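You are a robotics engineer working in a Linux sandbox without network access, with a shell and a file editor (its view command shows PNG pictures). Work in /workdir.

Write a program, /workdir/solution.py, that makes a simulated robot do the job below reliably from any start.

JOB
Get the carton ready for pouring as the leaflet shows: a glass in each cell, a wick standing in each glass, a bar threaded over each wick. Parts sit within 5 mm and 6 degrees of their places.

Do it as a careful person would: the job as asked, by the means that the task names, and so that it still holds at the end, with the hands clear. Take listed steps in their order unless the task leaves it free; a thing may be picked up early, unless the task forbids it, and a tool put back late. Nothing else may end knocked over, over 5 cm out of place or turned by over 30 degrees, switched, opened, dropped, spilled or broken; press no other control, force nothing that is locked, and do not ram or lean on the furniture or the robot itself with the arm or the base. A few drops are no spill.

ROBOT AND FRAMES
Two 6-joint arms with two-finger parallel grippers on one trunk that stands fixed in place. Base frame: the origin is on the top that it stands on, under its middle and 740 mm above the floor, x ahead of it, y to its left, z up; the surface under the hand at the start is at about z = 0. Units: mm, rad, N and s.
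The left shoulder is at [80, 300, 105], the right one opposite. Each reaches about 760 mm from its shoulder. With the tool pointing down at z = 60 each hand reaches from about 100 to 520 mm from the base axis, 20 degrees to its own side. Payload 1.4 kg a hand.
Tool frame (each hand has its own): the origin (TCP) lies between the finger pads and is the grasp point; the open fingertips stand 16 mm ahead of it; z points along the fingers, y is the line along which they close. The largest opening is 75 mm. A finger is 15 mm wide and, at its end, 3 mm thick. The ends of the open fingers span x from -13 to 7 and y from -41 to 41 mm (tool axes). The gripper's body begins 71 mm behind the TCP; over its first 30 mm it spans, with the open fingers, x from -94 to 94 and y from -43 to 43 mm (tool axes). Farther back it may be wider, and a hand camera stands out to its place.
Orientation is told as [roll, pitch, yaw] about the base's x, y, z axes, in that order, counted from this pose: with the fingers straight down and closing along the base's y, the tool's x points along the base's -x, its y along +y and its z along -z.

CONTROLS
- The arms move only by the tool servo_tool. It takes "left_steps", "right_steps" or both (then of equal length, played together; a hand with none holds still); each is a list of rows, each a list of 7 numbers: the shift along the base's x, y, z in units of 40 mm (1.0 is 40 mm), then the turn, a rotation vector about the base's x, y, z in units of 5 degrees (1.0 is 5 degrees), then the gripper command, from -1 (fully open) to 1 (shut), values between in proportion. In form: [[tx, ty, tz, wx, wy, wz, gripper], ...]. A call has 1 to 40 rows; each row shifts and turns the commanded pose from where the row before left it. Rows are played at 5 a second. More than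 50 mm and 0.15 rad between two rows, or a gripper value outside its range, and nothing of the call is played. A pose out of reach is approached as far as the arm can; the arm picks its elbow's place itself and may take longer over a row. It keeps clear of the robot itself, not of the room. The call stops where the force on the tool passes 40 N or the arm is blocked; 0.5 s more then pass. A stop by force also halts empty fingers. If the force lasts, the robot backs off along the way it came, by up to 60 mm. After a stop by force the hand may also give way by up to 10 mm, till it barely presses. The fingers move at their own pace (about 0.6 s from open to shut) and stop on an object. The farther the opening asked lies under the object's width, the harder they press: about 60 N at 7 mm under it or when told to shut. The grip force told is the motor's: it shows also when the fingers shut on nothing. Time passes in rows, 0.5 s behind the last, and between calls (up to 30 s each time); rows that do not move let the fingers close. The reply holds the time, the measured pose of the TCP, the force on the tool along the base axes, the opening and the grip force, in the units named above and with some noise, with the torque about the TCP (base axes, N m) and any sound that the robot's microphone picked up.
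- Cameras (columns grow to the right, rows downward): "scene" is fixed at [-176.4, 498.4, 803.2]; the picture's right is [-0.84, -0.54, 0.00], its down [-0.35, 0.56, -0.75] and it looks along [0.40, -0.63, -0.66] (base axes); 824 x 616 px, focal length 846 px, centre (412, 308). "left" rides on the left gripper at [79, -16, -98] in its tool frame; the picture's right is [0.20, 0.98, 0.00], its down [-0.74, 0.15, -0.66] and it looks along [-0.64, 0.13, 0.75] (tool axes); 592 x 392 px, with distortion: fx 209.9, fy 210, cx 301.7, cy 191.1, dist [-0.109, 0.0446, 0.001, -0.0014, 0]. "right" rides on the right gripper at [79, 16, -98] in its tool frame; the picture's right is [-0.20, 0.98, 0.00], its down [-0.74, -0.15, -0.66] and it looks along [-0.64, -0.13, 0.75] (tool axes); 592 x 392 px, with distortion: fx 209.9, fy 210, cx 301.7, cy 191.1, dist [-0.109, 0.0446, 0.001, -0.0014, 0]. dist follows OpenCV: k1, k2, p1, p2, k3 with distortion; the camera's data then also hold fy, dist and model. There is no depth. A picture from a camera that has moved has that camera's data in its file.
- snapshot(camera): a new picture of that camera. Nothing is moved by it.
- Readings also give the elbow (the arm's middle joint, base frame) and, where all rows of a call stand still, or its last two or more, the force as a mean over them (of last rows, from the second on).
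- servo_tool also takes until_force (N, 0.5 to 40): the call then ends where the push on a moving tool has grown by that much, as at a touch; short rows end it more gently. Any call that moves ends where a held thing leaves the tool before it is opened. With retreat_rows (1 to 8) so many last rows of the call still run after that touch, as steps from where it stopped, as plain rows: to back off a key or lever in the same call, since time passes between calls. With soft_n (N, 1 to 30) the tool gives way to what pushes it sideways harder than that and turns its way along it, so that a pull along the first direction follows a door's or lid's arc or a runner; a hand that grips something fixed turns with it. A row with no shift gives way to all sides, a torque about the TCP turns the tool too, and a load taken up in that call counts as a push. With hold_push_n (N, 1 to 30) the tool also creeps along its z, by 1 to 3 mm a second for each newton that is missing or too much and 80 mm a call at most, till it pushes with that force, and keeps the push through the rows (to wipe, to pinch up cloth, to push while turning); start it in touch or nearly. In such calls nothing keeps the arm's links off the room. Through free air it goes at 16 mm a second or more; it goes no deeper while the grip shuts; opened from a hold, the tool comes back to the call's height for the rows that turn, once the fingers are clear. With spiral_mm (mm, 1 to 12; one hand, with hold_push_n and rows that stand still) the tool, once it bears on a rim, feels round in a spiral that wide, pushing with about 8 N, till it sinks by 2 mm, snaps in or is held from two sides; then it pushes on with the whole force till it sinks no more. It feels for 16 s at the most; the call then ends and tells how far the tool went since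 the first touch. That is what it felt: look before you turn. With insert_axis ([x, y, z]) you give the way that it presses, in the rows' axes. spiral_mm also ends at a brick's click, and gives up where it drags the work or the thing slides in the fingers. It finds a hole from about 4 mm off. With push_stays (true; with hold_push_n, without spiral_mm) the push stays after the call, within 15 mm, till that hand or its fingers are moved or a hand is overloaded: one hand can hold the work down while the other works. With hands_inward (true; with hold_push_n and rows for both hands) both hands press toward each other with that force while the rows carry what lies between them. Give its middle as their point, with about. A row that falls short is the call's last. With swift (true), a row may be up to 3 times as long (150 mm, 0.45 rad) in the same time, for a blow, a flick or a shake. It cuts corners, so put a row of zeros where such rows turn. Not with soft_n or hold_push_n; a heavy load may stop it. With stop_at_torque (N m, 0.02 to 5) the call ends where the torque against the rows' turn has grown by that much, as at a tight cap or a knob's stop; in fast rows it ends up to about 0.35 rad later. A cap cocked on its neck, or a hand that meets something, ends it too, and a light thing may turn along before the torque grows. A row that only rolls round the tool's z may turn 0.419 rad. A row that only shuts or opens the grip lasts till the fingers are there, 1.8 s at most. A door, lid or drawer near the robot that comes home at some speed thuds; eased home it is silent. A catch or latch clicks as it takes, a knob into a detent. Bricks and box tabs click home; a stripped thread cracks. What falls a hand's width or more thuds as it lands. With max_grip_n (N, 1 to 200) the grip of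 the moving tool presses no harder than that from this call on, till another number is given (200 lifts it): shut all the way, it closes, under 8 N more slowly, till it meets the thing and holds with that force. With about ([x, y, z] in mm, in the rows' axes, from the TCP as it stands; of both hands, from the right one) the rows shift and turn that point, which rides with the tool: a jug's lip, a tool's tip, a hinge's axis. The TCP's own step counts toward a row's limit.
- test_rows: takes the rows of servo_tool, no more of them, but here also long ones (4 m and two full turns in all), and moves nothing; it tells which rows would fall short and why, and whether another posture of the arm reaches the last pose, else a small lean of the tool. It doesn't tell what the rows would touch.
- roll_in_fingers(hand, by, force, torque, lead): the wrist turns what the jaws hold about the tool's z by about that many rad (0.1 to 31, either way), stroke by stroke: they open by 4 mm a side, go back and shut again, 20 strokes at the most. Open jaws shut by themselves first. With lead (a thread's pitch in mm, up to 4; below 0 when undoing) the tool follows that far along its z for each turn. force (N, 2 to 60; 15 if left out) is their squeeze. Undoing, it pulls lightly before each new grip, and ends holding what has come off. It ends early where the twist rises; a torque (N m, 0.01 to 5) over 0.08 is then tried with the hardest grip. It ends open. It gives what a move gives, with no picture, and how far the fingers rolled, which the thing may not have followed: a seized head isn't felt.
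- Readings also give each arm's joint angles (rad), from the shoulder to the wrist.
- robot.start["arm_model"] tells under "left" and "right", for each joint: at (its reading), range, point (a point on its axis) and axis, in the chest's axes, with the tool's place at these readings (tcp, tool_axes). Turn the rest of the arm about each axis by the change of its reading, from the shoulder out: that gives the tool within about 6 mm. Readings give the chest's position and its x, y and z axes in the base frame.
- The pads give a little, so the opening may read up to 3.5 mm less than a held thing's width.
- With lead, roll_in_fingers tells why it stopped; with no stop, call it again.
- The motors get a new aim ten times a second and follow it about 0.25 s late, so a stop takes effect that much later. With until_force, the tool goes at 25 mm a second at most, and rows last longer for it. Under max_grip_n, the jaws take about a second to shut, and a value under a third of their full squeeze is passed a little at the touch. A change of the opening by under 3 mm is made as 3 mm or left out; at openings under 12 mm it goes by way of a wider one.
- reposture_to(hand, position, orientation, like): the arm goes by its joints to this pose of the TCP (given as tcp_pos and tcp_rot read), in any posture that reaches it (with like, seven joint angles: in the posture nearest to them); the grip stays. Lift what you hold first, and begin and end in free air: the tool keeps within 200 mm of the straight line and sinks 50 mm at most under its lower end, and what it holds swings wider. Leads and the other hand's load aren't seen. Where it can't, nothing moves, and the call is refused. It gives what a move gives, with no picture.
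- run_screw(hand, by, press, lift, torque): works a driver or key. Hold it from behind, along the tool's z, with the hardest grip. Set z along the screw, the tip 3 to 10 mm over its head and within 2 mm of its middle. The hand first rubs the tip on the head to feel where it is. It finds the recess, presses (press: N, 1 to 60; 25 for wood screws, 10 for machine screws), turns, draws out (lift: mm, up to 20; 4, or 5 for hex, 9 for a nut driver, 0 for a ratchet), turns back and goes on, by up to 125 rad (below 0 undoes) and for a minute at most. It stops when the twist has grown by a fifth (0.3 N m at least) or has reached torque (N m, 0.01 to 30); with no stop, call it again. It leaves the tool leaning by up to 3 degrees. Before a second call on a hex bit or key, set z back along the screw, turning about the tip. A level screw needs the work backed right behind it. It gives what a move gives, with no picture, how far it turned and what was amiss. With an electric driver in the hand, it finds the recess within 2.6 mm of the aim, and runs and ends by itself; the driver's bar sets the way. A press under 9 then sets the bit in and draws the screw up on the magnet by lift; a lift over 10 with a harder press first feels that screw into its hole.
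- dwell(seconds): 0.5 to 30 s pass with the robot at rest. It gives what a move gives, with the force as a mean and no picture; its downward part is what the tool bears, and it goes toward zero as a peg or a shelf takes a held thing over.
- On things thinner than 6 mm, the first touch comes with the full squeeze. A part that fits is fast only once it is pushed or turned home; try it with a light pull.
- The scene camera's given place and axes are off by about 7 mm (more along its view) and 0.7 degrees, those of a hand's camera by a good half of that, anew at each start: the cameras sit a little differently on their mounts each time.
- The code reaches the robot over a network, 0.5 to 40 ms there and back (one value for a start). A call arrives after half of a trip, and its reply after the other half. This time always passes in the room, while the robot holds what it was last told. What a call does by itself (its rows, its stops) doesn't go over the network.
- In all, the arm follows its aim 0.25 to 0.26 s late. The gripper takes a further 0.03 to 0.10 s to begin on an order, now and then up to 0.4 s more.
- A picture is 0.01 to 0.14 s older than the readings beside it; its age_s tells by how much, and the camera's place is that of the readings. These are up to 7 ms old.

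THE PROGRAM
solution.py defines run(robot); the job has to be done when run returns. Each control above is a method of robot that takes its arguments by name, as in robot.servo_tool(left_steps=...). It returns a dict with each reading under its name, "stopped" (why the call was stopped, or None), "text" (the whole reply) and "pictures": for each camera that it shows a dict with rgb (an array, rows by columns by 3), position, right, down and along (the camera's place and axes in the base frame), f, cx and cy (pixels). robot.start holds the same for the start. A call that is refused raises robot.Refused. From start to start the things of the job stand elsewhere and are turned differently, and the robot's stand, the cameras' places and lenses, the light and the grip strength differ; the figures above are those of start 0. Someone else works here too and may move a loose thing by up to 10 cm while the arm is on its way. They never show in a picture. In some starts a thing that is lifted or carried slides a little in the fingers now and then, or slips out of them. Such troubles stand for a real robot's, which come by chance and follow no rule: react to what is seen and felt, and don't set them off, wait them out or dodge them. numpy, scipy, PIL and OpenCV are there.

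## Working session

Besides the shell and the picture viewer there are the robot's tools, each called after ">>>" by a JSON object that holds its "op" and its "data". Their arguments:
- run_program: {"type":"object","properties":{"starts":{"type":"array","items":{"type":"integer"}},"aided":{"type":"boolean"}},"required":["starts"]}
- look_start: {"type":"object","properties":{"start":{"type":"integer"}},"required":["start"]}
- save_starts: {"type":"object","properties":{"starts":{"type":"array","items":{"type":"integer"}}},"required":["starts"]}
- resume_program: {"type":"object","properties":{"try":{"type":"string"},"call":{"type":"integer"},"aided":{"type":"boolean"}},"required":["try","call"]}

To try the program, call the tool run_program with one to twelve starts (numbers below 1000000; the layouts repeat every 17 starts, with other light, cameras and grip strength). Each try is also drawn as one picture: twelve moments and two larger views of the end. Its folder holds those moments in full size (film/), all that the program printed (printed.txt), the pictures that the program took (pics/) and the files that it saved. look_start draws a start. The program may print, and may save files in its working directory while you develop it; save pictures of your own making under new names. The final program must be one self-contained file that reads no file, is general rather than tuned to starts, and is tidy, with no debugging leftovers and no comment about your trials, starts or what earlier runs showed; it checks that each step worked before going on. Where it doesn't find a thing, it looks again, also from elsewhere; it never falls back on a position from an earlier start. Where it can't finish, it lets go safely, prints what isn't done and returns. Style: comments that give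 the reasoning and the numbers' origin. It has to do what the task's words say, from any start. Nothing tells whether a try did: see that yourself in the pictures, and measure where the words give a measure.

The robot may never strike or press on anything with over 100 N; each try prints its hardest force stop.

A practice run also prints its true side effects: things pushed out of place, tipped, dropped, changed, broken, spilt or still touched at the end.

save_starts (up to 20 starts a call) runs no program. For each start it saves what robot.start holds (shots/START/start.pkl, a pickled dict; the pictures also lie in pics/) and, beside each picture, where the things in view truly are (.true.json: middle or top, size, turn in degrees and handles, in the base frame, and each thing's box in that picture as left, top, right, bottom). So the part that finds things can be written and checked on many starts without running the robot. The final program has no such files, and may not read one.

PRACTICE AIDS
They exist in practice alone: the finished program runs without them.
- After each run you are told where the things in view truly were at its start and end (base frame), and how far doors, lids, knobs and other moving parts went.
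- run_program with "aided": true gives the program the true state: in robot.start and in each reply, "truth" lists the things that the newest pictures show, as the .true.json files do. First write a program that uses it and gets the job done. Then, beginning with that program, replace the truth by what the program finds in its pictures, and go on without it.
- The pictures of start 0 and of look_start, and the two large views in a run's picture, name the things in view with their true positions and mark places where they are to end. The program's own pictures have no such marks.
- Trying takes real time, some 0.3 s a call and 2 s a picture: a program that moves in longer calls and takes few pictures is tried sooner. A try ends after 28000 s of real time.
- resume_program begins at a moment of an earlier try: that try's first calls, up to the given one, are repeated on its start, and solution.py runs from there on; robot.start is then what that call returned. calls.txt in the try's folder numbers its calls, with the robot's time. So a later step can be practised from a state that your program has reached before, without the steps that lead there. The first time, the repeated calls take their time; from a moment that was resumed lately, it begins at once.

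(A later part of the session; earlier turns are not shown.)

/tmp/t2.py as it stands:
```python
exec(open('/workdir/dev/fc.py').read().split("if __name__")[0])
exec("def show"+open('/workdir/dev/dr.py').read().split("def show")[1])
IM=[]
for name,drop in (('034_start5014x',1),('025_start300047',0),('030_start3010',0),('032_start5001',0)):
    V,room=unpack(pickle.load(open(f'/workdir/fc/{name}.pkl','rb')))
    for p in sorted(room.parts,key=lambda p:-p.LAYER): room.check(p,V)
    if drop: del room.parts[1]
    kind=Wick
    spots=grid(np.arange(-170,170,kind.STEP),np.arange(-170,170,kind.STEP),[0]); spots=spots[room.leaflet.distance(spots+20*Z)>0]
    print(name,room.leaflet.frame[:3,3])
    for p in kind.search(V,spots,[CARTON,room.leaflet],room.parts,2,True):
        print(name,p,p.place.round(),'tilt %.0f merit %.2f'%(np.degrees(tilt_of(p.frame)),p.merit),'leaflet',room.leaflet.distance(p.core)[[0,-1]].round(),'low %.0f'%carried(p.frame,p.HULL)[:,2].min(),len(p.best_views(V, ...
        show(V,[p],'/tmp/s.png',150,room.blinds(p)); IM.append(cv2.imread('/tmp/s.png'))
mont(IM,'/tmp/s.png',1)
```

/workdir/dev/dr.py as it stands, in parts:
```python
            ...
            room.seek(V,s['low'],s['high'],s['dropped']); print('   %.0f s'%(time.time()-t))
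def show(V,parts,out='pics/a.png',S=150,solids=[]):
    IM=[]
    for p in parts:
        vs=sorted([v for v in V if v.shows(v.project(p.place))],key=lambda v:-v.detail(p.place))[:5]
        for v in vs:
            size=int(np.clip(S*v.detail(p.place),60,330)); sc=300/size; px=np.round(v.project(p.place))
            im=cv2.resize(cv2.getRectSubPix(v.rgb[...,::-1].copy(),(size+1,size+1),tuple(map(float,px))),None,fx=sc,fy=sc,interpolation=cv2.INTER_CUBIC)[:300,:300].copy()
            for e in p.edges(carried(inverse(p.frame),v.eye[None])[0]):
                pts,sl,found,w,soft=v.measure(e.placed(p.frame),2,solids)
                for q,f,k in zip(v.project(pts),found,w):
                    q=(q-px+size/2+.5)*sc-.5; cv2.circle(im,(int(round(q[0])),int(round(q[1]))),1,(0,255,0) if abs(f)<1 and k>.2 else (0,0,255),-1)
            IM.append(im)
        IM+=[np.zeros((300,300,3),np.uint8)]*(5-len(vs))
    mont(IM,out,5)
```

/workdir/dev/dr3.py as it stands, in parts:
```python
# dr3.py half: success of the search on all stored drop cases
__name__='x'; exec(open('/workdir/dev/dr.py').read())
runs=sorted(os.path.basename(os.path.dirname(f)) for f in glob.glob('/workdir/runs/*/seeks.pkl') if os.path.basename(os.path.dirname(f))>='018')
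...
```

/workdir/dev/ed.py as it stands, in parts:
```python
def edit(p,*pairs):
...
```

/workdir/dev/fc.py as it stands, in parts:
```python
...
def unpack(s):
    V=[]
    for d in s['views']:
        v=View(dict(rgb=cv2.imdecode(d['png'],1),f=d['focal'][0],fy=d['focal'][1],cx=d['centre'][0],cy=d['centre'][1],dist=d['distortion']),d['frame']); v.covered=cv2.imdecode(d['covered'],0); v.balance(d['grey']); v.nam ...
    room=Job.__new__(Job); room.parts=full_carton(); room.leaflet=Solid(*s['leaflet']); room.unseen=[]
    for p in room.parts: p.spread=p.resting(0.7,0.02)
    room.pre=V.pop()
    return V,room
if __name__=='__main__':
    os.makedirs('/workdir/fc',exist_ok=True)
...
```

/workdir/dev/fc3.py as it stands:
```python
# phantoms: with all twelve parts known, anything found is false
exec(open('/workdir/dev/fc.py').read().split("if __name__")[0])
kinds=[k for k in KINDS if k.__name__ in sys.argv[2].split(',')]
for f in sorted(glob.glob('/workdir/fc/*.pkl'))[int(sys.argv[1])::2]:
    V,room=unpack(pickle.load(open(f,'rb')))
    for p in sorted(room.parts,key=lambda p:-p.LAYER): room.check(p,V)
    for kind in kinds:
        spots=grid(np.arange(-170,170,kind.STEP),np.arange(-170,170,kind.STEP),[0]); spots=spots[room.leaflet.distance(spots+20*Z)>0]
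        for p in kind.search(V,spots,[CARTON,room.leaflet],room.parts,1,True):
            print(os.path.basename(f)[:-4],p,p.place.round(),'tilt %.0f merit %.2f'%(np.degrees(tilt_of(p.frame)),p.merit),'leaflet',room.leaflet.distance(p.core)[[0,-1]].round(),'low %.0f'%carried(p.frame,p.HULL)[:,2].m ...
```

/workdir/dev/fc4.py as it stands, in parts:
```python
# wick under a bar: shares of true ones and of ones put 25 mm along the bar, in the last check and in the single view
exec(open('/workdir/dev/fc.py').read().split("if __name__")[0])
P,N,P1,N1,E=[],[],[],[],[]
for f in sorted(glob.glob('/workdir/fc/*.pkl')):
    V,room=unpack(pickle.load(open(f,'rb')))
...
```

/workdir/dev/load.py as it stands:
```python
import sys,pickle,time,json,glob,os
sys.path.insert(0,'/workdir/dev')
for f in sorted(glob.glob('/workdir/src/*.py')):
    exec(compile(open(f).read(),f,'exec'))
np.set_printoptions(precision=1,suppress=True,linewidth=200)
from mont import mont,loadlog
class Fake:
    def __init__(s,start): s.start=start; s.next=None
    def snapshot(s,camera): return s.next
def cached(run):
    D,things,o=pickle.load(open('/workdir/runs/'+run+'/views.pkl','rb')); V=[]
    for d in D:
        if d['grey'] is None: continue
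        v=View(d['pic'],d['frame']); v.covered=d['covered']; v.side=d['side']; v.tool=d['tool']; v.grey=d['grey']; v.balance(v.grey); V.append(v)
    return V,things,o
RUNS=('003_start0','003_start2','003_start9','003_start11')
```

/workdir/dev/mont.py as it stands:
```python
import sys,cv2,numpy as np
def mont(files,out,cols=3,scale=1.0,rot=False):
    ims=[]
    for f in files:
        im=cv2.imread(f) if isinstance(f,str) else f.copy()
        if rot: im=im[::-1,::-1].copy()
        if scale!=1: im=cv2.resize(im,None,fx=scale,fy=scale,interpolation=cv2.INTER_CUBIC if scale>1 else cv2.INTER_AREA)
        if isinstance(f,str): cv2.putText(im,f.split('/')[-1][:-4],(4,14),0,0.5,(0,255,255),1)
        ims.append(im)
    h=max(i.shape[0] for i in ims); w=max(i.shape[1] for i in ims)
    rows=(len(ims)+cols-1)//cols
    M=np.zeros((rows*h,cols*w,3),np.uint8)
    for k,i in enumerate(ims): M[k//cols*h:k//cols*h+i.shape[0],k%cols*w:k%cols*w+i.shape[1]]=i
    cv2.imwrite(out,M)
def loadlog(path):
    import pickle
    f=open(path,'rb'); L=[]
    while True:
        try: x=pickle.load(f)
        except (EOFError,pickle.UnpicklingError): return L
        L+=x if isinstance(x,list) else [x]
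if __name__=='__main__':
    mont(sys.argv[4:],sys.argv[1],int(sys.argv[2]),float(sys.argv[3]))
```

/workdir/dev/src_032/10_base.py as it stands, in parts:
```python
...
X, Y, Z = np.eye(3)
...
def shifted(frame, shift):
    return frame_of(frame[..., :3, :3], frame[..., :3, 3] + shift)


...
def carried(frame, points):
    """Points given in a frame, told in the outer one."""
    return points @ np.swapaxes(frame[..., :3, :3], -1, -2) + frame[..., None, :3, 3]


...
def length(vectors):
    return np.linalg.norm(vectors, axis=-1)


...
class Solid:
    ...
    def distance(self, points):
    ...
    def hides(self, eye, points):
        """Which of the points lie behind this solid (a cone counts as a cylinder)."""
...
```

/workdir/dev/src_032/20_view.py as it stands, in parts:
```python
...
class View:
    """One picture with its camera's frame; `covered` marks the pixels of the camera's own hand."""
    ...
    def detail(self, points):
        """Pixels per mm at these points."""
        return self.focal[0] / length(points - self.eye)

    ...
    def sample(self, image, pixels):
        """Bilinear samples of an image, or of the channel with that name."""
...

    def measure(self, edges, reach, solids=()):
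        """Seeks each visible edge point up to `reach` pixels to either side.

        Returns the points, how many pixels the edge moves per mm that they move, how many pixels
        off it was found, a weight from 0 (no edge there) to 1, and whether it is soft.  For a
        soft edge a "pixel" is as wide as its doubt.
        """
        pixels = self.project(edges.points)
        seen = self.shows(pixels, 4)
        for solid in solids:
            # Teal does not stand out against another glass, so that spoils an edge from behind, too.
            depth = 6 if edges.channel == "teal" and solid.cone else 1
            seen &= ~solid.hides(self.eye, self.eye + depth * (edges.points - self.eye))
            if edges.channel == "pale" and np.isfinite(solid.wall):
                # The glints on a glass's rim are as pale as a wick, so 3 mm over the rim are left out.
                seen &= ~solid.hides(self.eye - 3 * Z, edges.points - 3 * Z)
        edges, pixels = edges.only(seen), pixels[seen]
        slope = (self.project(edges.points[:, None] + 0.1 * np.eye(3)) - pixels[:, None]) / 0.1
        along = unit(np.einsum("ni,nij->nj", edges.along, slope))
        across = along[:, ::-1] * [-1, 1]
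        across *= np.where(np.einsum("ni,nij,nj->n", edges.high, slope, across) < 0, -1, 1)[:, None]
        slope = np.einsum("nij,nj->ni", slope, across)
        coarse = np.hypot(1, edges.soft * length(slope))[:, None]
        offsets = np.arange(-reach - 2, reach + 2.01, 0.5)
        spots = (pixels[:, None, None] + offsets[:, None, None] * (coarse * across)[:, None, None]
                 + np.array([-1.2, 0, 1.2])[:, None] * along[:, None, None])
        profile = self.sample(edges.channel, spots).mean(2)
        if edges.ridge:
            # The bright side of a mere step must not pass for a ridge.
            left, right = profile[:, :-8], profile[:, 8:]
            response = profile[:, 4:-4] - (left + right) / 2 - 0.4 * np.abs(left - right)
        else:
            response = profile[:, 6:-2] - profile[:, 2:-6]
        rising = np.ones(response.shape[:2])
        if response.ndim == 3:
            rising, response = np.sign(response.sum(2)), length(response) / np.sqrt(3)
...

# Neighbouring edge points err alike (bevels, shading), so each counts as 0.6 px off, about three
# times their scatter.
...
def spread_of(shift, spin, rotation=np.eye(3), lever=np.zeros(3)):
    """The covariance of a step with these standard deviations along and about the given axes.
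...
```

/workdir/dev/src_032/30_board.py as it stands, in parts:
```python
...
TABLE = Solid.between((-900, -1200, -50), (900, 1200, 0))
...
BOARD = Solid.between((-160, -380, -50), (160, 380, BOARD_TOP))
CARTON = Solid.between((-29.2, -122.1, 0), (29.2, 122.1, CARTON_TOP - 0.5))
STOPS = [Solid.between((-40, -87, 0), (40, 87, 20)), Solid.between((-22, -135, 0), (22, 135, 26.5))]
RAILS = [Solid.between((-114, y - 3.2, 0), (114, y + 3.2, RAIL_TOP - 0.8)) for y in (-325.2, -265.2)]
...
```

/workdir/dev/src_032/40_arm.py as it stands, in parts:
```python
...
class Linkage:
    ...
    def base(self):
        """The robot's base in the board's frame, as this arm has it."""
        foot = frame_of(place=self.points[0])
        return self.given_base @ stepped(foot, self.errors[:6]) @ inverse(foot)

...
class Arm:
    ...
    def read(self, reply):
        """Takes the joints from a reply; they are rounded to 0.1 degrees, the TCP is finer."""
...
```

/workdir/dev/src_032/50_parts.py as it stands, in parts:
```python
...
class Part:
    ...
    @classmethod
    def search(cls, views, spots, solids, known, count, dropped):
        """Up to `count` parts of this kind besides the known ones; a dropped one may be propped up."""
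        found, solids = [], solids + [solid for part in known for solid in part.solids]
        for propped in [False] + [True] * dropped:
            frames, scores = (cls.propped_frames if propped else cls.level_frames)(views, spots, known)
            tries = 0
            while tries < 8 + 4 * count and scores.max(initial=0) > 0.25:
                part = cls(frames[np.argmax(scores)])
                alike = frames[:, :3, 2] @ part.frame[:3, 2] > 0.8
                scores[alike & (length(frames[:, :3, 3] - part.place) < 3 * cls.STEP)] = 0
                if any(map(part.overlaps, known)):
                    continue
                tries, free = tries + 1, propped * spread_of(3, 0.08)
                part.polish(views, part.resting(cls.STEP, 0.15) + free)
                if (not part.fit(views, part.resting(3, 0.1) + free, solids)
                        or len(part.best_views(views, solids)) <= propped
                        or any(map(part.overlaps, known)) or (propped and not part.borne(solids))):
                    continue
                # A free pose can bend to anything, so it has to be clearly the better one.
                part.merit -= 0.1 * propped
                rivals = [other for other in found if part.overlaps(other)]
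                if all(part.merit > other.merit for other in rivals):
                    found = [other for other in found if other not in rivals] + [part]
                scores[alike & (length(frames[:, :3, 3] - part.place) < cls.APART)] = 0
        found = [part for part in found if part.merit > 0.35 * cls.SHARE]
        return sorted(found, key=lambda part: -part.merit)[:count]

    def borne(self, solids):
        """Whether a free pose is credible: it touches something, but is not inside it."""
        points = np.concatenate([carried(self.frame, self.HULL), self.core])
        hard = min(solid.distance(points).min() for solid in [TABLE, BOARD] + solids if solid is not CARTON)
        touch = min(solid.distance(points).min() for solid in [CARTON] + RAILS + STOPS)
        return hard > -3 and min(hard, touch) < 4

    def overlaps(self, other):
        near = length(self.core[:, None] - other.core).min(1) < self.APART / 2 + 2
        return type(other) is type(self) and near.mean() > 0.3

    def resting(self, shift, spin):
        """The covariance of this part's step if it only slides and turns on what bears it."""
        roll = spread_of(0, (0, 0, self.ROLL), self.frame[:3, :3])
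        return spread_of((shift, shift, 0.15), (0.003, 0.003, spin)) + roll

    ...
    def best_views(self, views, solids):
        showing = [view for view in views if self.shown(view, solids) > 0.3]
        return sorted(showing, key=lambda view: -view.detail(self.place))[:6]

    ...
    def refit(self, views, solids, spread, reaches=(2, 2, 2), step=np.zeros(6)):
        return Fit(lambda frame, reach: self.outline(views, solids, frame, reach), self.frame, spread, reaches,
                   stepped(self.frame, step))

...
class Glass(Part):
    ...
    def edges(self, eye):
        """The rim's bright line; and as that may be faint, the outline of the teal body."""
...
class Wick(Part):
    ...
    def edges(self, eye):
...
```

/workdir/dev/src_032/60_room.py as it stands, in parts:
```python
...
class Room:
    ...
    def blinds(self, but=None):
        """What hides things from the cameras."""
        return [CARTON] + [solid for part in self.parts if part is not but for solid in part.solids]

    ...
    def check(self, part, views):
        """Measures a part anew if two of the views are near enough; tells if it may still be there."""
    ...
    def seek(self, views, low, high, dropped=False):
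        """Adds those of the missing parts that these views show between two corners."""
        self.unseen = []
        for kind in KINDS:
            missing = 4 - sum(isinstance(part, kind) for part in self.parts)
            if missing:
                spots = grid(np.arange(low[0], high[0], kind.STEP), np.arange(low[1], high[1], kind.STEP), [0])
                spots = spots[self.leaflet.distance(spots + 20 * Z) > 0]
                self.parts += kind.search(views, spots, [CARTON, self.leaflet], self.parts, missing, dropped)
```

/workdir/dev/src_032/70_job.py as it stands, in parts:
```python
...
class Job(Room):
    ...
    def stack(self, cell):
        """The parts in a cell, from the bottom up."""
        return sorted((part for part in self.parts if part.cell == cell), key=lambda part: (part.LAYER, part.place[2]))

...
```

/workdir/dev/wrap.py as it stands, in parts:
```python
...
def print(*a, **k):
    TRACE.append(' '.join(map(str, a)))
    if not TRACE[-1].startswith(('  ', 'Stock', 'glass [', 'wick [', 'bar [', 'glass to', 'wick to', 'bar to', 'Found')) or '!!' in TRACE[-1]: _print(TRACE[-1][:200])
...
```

```bash
cat /tmp/bash_jobs.1000/fe7b7284a079/stdout /tmp/bash_jobs.1000/fe7b7284a079/stderr; ls /workdir/fc | tr '\n' ' '; grep ERR /tmp/a.txt /tmp/b.txt
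```

```text
true 152 share [0.48 0.59 0.67 0.79 0.9  0.96 0.99] accepted 152 moved 1
false 304 share [0.03 0.06 0.09 0.16 0.27 0.52 0.62] accepted 18 moved 0
true single 38 share [0.88 0.89 0.94 1.   1.   1.   1.  ] accepted 38 moved 0
false single 76 share [0.   0.   0.   0.48 0.94 1.   1.  ] accepted 43 moved 58
faults [0.17 0.31 0.38 0.52]

real	10m14.308s
user	10m10.239s
sys	0m0.179s
021_start63.pkl 021_start79.pkl 021_start81.pkl 021_start84.pkl 025_start1005.pkl 025_start20021.pkl 025_start20034.pkl 025_start300047.pkl 028_start20025.pkl 028_start300044.pkl 028_start300048.pkl 030_start3005.pkl 030_start3008.pkl 030_start3010.pkl 031_start3009.pkl 031_start3012.pkl 031_start3014.pkl 031_start3023.pkl 032_start5000.pkl 032_start5001.pkl 032_start5002.pkl 032_start5003.pkl 032_start5004.pkl 032_start5005.pkl 033_start5006.pkl 033_start5007.pkl 033_start5008.pkl 033_start5009.pkl 033_start5010.pkl 033_start5011.pkl 034_start5012.pkl 034_start5013.pkl 034_start5014.pkl 034_start5014x.pkl 034_start5015.pkl 034_start5016.pkl 035_start5006.pkl 035_start5014.pkl /tmp/a.txt:029_start300044 ERR FileNotFoundError(2, 'No such file or directory')
/tmp/b.txt:031_start3018 ERR TypeError('cannot unpack non-iterable NoneType object')
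/tmp/b.txt:025_start1012 ERR TypeError('cannot unpack non-iterable NoneType object')
```

```bash
cd /workdir && export OMP_NUM_THREADS=1 && cat > dev/fc5.py <<'EOF'
exec(open('/workdir/dev/fc.py').read().split("if __name__")[0])
import inspect,textwrap
src=open('/workdir/src/20_view.py').read()
body=src[src.index("    def measure("):src.index("# Neighbouring edge")]
line="        profile = self.sample(edges.channel, spots).mean(2)\n"
def variant(extra):
    G=dict(globals()); exec(textwrap.dedent(body.replace(line,line+extra)),G); return G['measure']
def ext(ch,k,off):
    return f"""        if edges.channel == "pale":
            on_bar = self.sample("bar", pixels - {off} * across) > 0.6
            profile[on_bar] = {k} * self.sample("{ch}", spots[on_bar]).mean(2)
"""
VAR={'old':variant(''),'wood3':variant(ext('wood',-3,3)),'raw3':variant(ext('raw',-3,3)),'raw2':variant(ext('raw',-2,3)),'warm':variant(ext('warm',-0.3,3)),'lin':variant(ext('lin',1,3))}
R={k:([],[],[],[]) for k in VAR}
for f in sorted(glob.glob('/workdir/fc/*.pkl')):
    V,room=unpack(pickle.load(open(f,'rb')))
    for v in V+[room.pre]:
        r,g,b=np.moveaxis(v.rgb/np.asarray(v.grey,np.float32),-1,0).astype(np.float32)
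        v.channels['raw']=1.5*(r-b)/(r+g+b+0.3); v.channels['lin']=(b**2.2-0.3*r**2.2)/2.2
    View.measure=VAR['old']
    for p in room.parts:
        if p.LAYER==2: room.check(p,V)
    for p in [p for p in room.parts if p.LAYER==1]:
        b=room.blinds(p); near=[v for v in p.best_views(V,b) if v.detail(p.place)>0.65]
        sp=p.resting(2,0.06)+spread_of(0.3,0.01); base=None
        for k,m in VAR.items():
            View.measure=m
            fit=p.refit(near,b,sp); base=base or fit
            R[k][0].append(fit.share); R[k][2].append(fit.merit); R[k][3].append(length(carried(fit.frame,30*Z[None])-carried(base.frame,30*Z[None]))[0])
            for dx in (-22,22):
                q=Wick(shifted(p.frame,dx*X)); R[k][1].append(q.refit(near,b,sp).share)
np.set_printoptions(precision=2)
for k,(P,N,M,D) in R.items(): print(k,'true',np.percentile(P,[0,2,10,50,90]),'merit',np.percentile(M,[0,10,50]),'false',np.percentile(N,[50,90,98,100]),'shift',np.percentile(D,[50,90,100]))
EOF
time python3 dev/fc5.py
```

```text
old true [0.48 0.58 0.66 0.79 0.89] merit [0.42 0.56 0.67] false [0.15 0.24 0.31 0.61] shift [0. 0. 0.]
wood3 true [0.51 0.59 0.69 0.81 0.9 ] merit [0.45 0.56 0.65] false [0.09 0.15 0.18 0.24] shift [0.16 0.31 0.68]
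raw3 true [0.58 0.63 0.73 0.83 0.93] merit [0.47 0.59 0.69] false [0.09 0.15 0.2  0.27] shift [0.14 0.27 0.7 ]
raw2 true [0.52 0.58 0.67 0.79 0.9 ] merit [0.43 0.54 0.65] false [0.09 0.15 0.18 0.24] shift [0.15 0.3  0.78]
warm true [0.43 0.47 0.52 0.64 0.76] merit [0.36 0.46 0.54] false [0.1  0.17 0.21 0.22] shift [0.31 0.64 1.08]
lin true [0.56 0.61 0.71 0.83 0.93] merit [0.44 0.6  0.7 ] false [0.13 0.21 0.28 0.61] shift [0.04 0.12 0.63]
real	2m55.027s
user	2m54.850s
sys	0m0.132s
```

```bash
cd /workdir && export OMP_NUM_THREADS=1 && cat > /tmp/t4.py <<'EOF'
exec(open('/workdir/dev/fc5.py').read().split("R={k")[0])
exec("def show"+open('/workdir/dev/dr.py').read().split("def show")[1])
IM=[]
for name,cell in (('034_start5014x',-93),('032_start5004',-93),('028_start20025',-93),('033_start5006',-31)):
    V,room=unpack(pickle.load(open(f'/workdir/fc/{name}.pkl','rb')))
    for v in V:
        r,g,b=np.moveaxis(v.rgb/np.asarray(v.grey,np.float32),-1,0).astype(np.float32); v.channels['raw']=1.5*(r-b)/(r+g+b+0.3)
    View.measure=VAR['raw3']
    for p in sorted(room.parts,key=lambda p:-p.LAYER):
        if p.LAYER: room.check(p,V)
    p=room.stack(cell)[1]; b=room.blinds(p)
    print(name,[(v.name,round(float(p.refit([v],b,p.spread*0.01).share),2),p.refit([v],b,p.spread*0.01).size) for v in p.best_views(V,b)])
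    src2=open('/workdir/dev/dr.py').read().split("def show")[1].replace("60,330","30,330"); exec("def show"+src2)
    show(V,[p],'/tmp/s.png',110,b); IM.append(cv2.imread('/tmp/s.png'))
mont(IM,'/tmp/s.png',1,1.25)
EOF
python3 /tmp/t4.py
```

```text
034_start5014x [('653_right', 0.71, 21), ('657_right', 0.44, 18), ('655_right', 0.5, 24), ('651_right', 0.68, 22), ('658_scene', 0.48, 21)]
032_start5004 [('544_right', 0.82, 22), ('546_right', 0.26, 19), ('548_right', 0.54, 24), ('551_scene', 0.7, 10)]
028_start20025 [('639_right', 0.8, 20), ('643_right', 0.56, 18), ('641_right', 0.46, 24), ('644_scene', 0.86, 21), ('637_right', 0.64, 22)]
033_start5006 [('679_right', 0.78, 18), ('673_right', 0.89, 18), ('677_right', 0.67, 18), ('675_right', 0.69, 26)]
```

View /tmp/s.png

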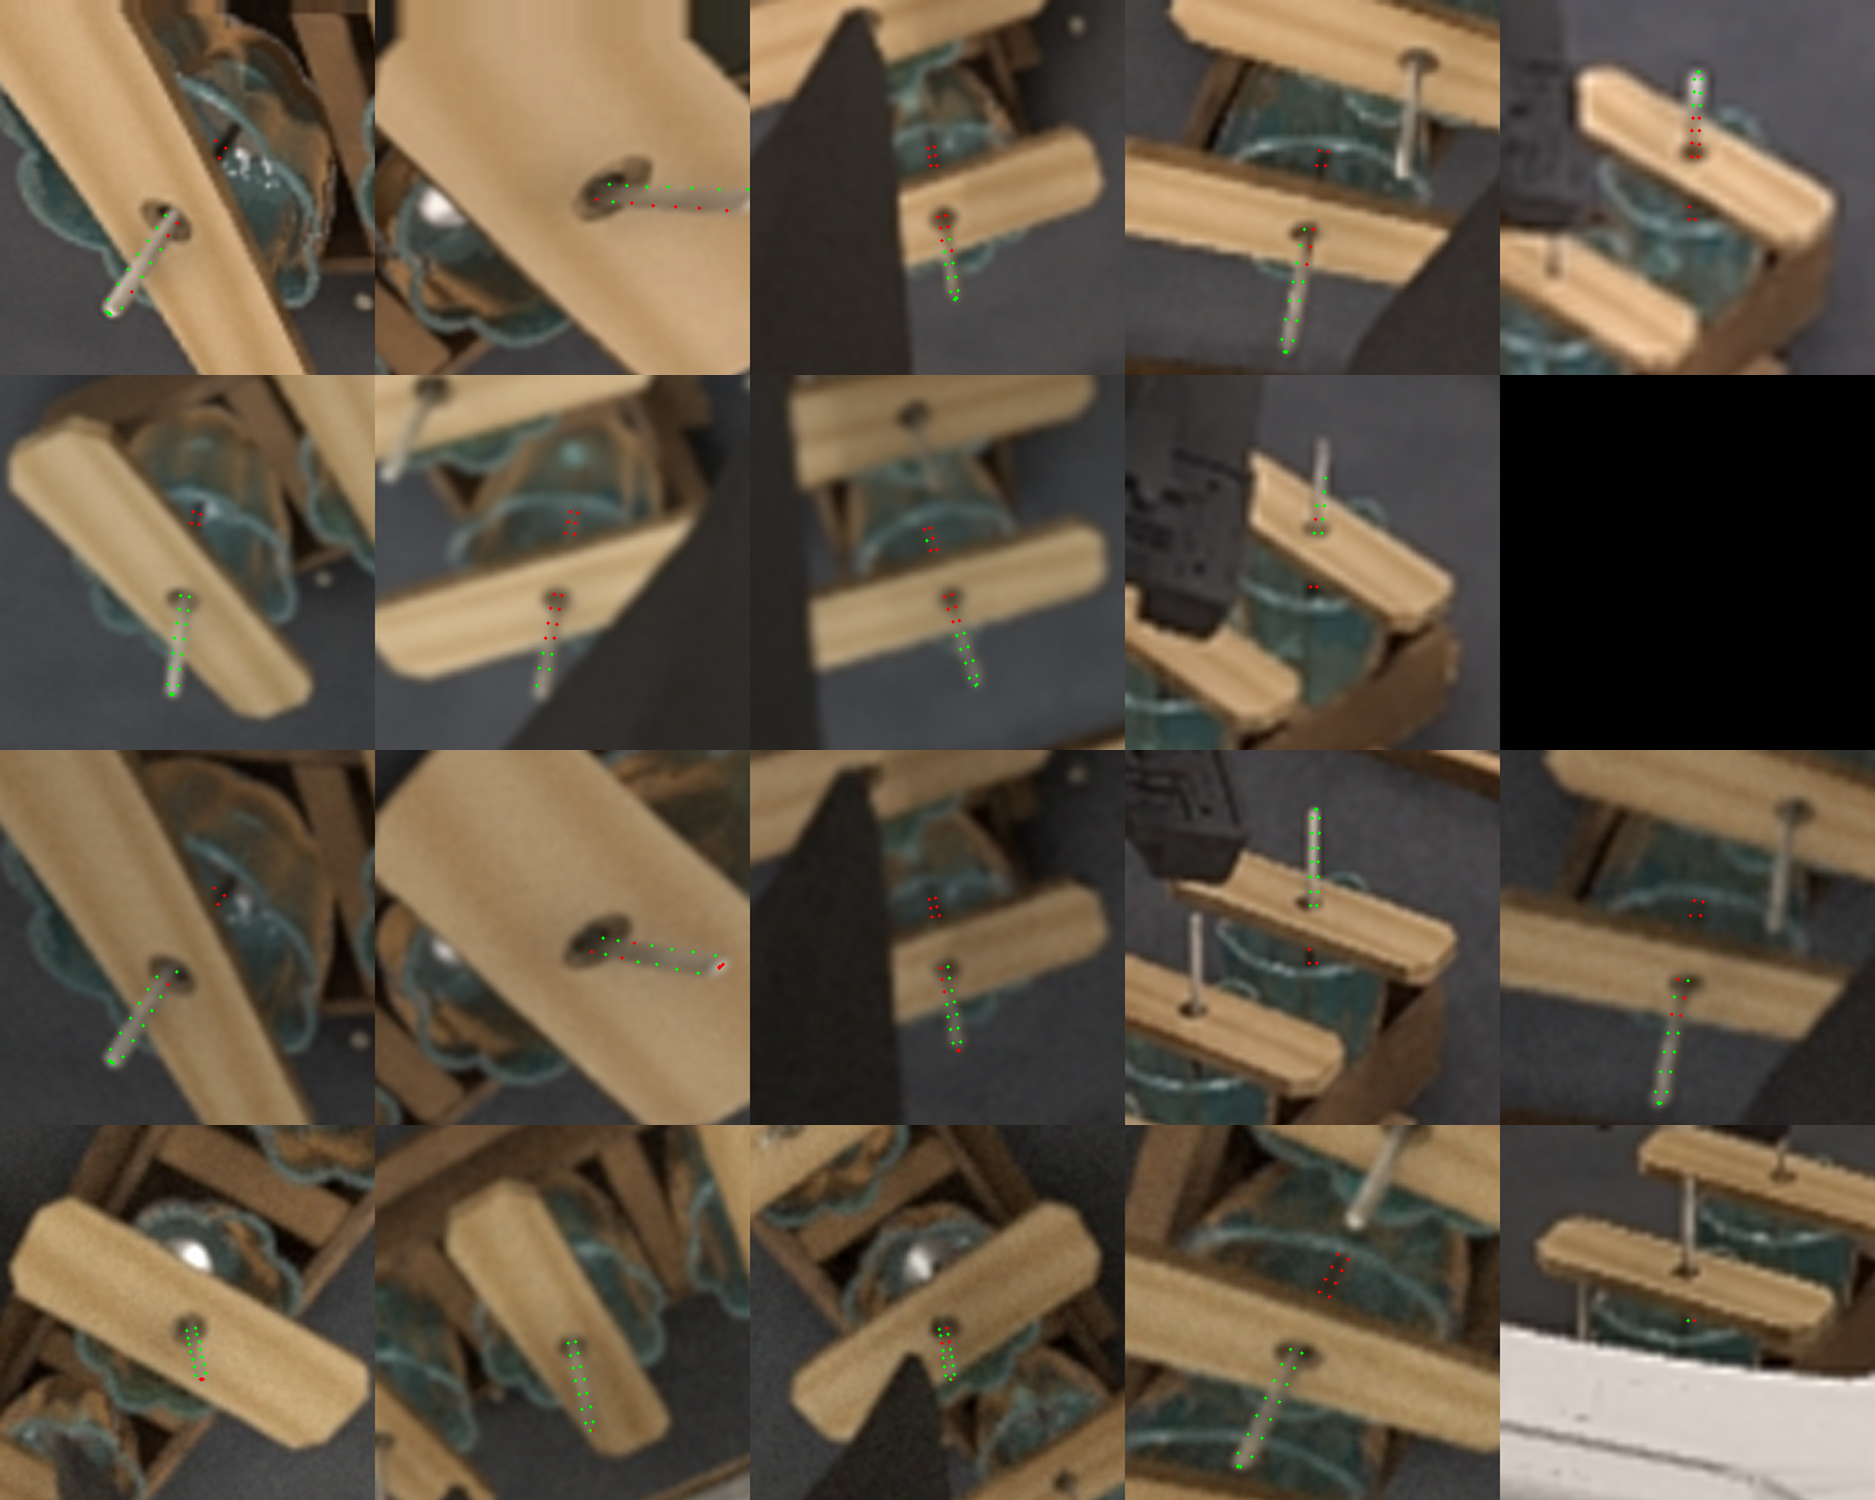

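```bash
cd /workdir && export OMP_NUM_THREADS=1 && python3 - <<'EOF'
exec(open('dev/ed.py').read())
edit('src/20_view.py',("""                seen &= ~solid.hides(self.eye - 3 * Z, edges.points - 3 * Z)
""","""                seen &= ~solid.hides(self.eye - 3 * Z, edges.points - 3 * Z)
            elif edges.channel == "pale" and not solid.cone:
                # The light comes from above, so under a bar a wick is as dark as the glass round it.
                seen &= ~solid.hides(edges.points.mean(0) + 300 * Z, edges.points)
"""))
edit('dev/fc5.py',("'wood3':variant(ext('wood',-3,3)),'raw3':variant(ext('raw',-3,3)),'raw2':variant(ext('raw',-2,3)),'warm':variant(ext('warm',-0.3,3)),'lin':variant(ext('lin',1,3))","'wood3':variant(ext('wood',-3,3)),'wood5':variant(ext('wood',-5,3)),'raw3':variant(ext('raw',-3,3)),'raw5':variant(ext('raw',-5,3))"))
EOF
time python3 dev/fc5.py
```

```text
old true [0.57 0.67 0.72 0.86 0.96] merit [0.49 0.63 0.73] false [0.15 0.28 0.35 0.61] shift [0. 0. 0.]
wood3 true [0.54 0.69 0.76 0.89 0.98] merit [0.47 0.61 0.72] false [0.08 0.16 0.22 0.28] shift [0.15 0.3  0.92]
wood5 true [0.68 0.73 0.83 0.93 0.98] merit [0.54 0.67 0.76] false [0.11 0.2  0.28 0.39] shift [0.15 0.31 0.7 ]
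raw3 true [0.67 0.72 0.81 0.92 1.  ] merit [0.53 0.66 0.76] false [0.08 0.17 0.24 0.28] shift [0.14 0.27 0.87]
raw5 true [0.67 0.76 0.84 0.94 1.  ] merit [0.57 0.69 0.78] false [0.12 0.22 0.3  0.39] shift [0.14 0.29 0.89]
real	2m46.618s
user	2m46.455s
sys	0m0.132s
```

```bash
cd /workdir && export OMP_NUM_THREADS=1 && python3 - <<'EOF'
exec(open('dev/ed.py').read())
edit('src/20_view.py',("""        profile = self.sample(edges.channel, spots).mean(2)
""","""        profile = self.sample(edges.channel, spots).mean(2)
        if edges.channel == "pale":
            # A shaded wick is no paler than a bar behind it, but reads 0.17 in wood against 0.36.
            on_bar = self.sample("bar", pixels - 3 * across) > 0.6
            profile[on_bar] = -5 * self.sample("wood", spots[on_bar]).mean(2)
"""))
edit('src/50_parts.py',("def search(cls, views, spots, solids, known, count, dropped):","def search(cls, views, spots, leaflet, known, count, dropped):"),
("""        found, solids = [], solids + [solid for part in known for solid in part.solids]
""","""        others = [solid for part in known for solid in part.solids]
        found, solids = [], [CARTON, leaflet] + others
"""),
("(propped and not part.borne(solids))","(propped and not part.borne(others, leaflet))"),
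(("    def borne(self, solids):","    def overlaps("),'''    def borne(self, others, leaflet):
        """Whether a free pose is credible: it rests on something, but is not inside anything.

        The leaflet alone is too steep to bear a part, and its print can look like one.
        """
        points = np.concatenate([carried(self.frame, self.HULL), self.core])
        hard = min(solid.distance(points).min() for solid in [TABLE, BOARD] + others)
        touch = min(solid.distance(points).min() for solid in [CARTON] + RAILS + STOPS)
        return min(hard, leaflet.distance(points).min()) > -3 and min(hard, touch) < 4

'''))
edit('src/60_room.py',("kind.search(views, spots, [CARTON, self.leaflet], self.parts","kind.search(views, spots, self.leaflet, self.parts"))
edit('dev/fc3.py',("[CARTON,room.leaflet]","room.leaflet"))
EOF
sed -i 's/\[CARTON,room.leaflet\]/room.leaflet/' /tmp/t2.py; python3 /tmp/t2.py 2>&1 | grep -v Trace | head
f=$(ls runs/033_start5006/pics/*_right.png | awk -F'[/_]' '$5>=330 && $5<=500' | awk 'NR%2==0') && python3 dev/mont.py /tmp/m5006.png 6 0.54 $f; echo $f | wc -w
f=$(ls runs/034_start5016/pics/*_right.png | awk -F'[/_]' '$5>=255 && $5<=420' | awk 'NR%2==0') && python3 dev/mont.py /tmp/m5016.png 6 0.54 $f; echo $f | wc -w
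```

```text
034_start5014x [277.9  -0.3  70.8]
025_start300047 [277.7  -0.2  70.8]
025_start300047 wick [-158.  162.   19.] tilt 95 merit 0.26 leaflet [308. 305.] low 13 1
025_start300047 wick [-155.  146.    6.] tilt 95 merit 0.25 leaflet [301. 297.] low 0 1
030_start3010 [283.6  -8.9  70.8]
032_start5001 [280.1  20.1  70.8]
25
24
```

View /tmp/m5006.png

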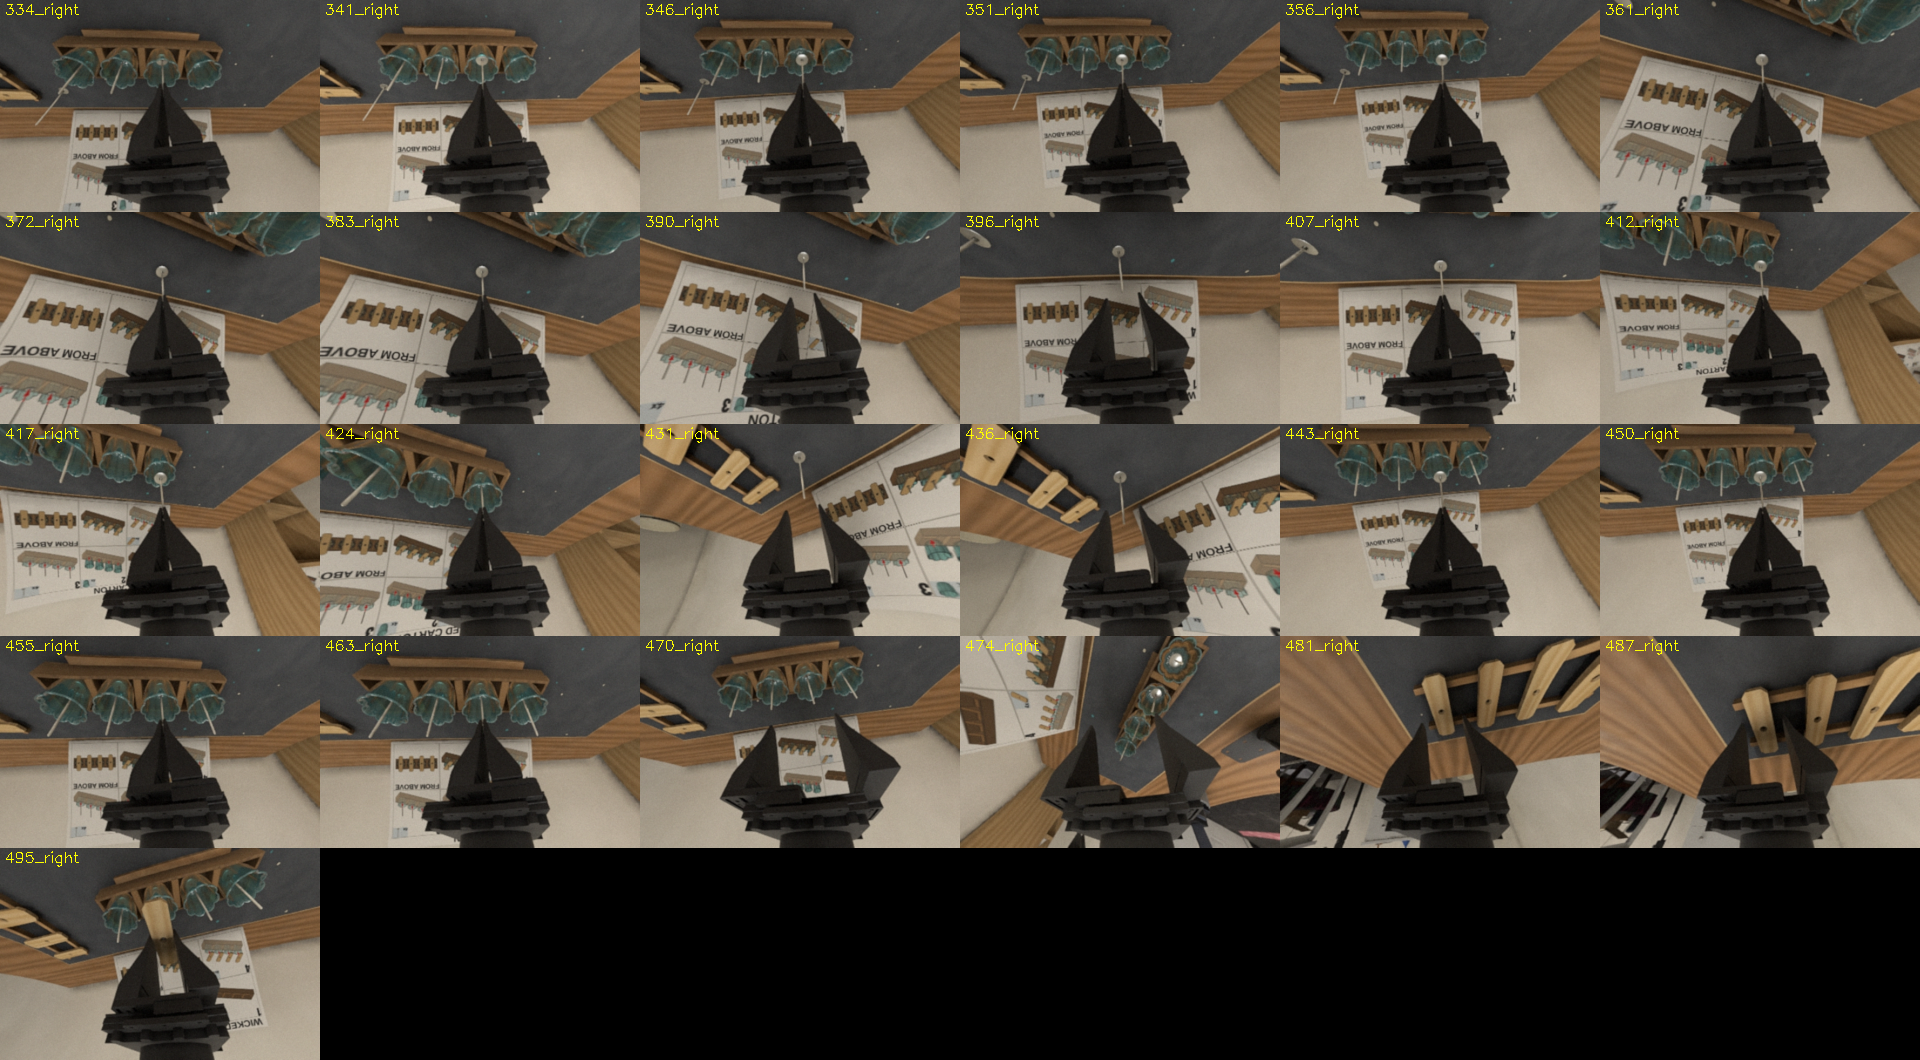

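View /tmp/m5016.png

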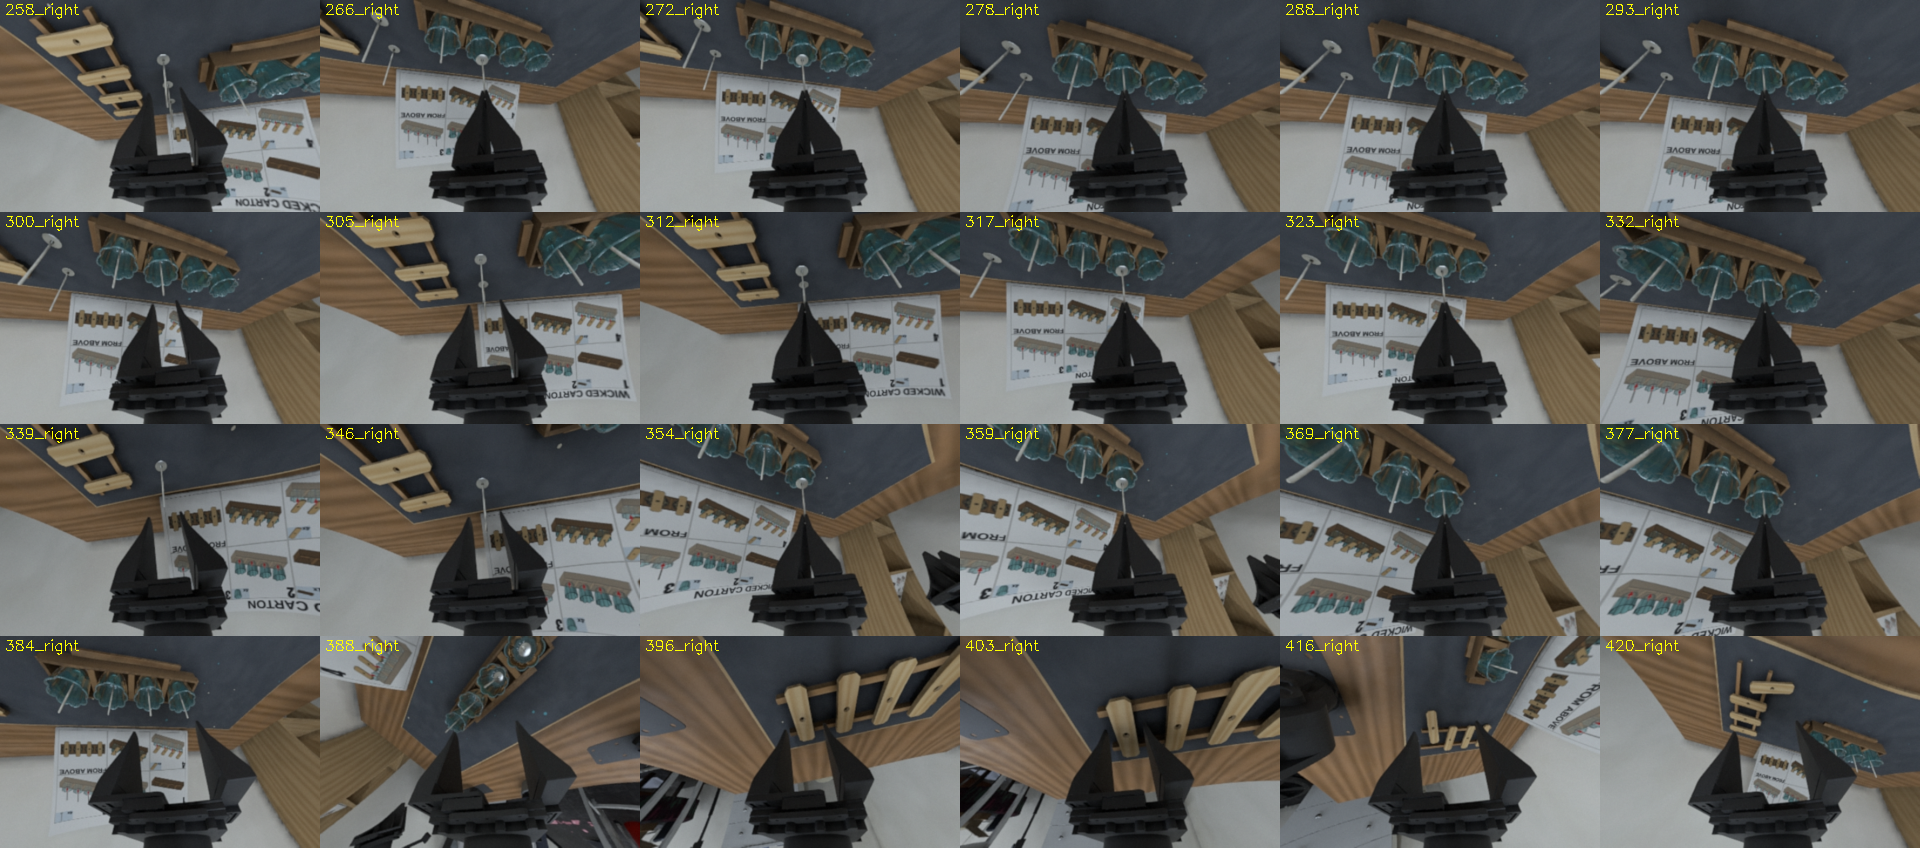

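```bash
cd /workdir && export OMP_NUM_THREADS=1 && f=$(ls runs/034_start5016/pics/*_right.png | awk -F'[/_]' '$5>=420') && python3 dev/mont.py /tmp/m5016.png 8 0.41 $f; echo $f | wc -w; ls runs/033_start5006/pics/*.png | awk -F'[/]' '{print $4}' | awk -F_ '$1>=312 && $1<=345' | tr '\n' ' '
```

```text
61
312_scene.png 314_right.png 315_scene.png 316_right.png 317_scene.png 325_right.png 326_scene.png 328_right.png 329_scene.png 330_right.png 331_scene.png 334_right.png 335_scene.png 336_right.png 337_scene.png 341_right.png 342_scene.png 343_right.png 344_scene.png 
```

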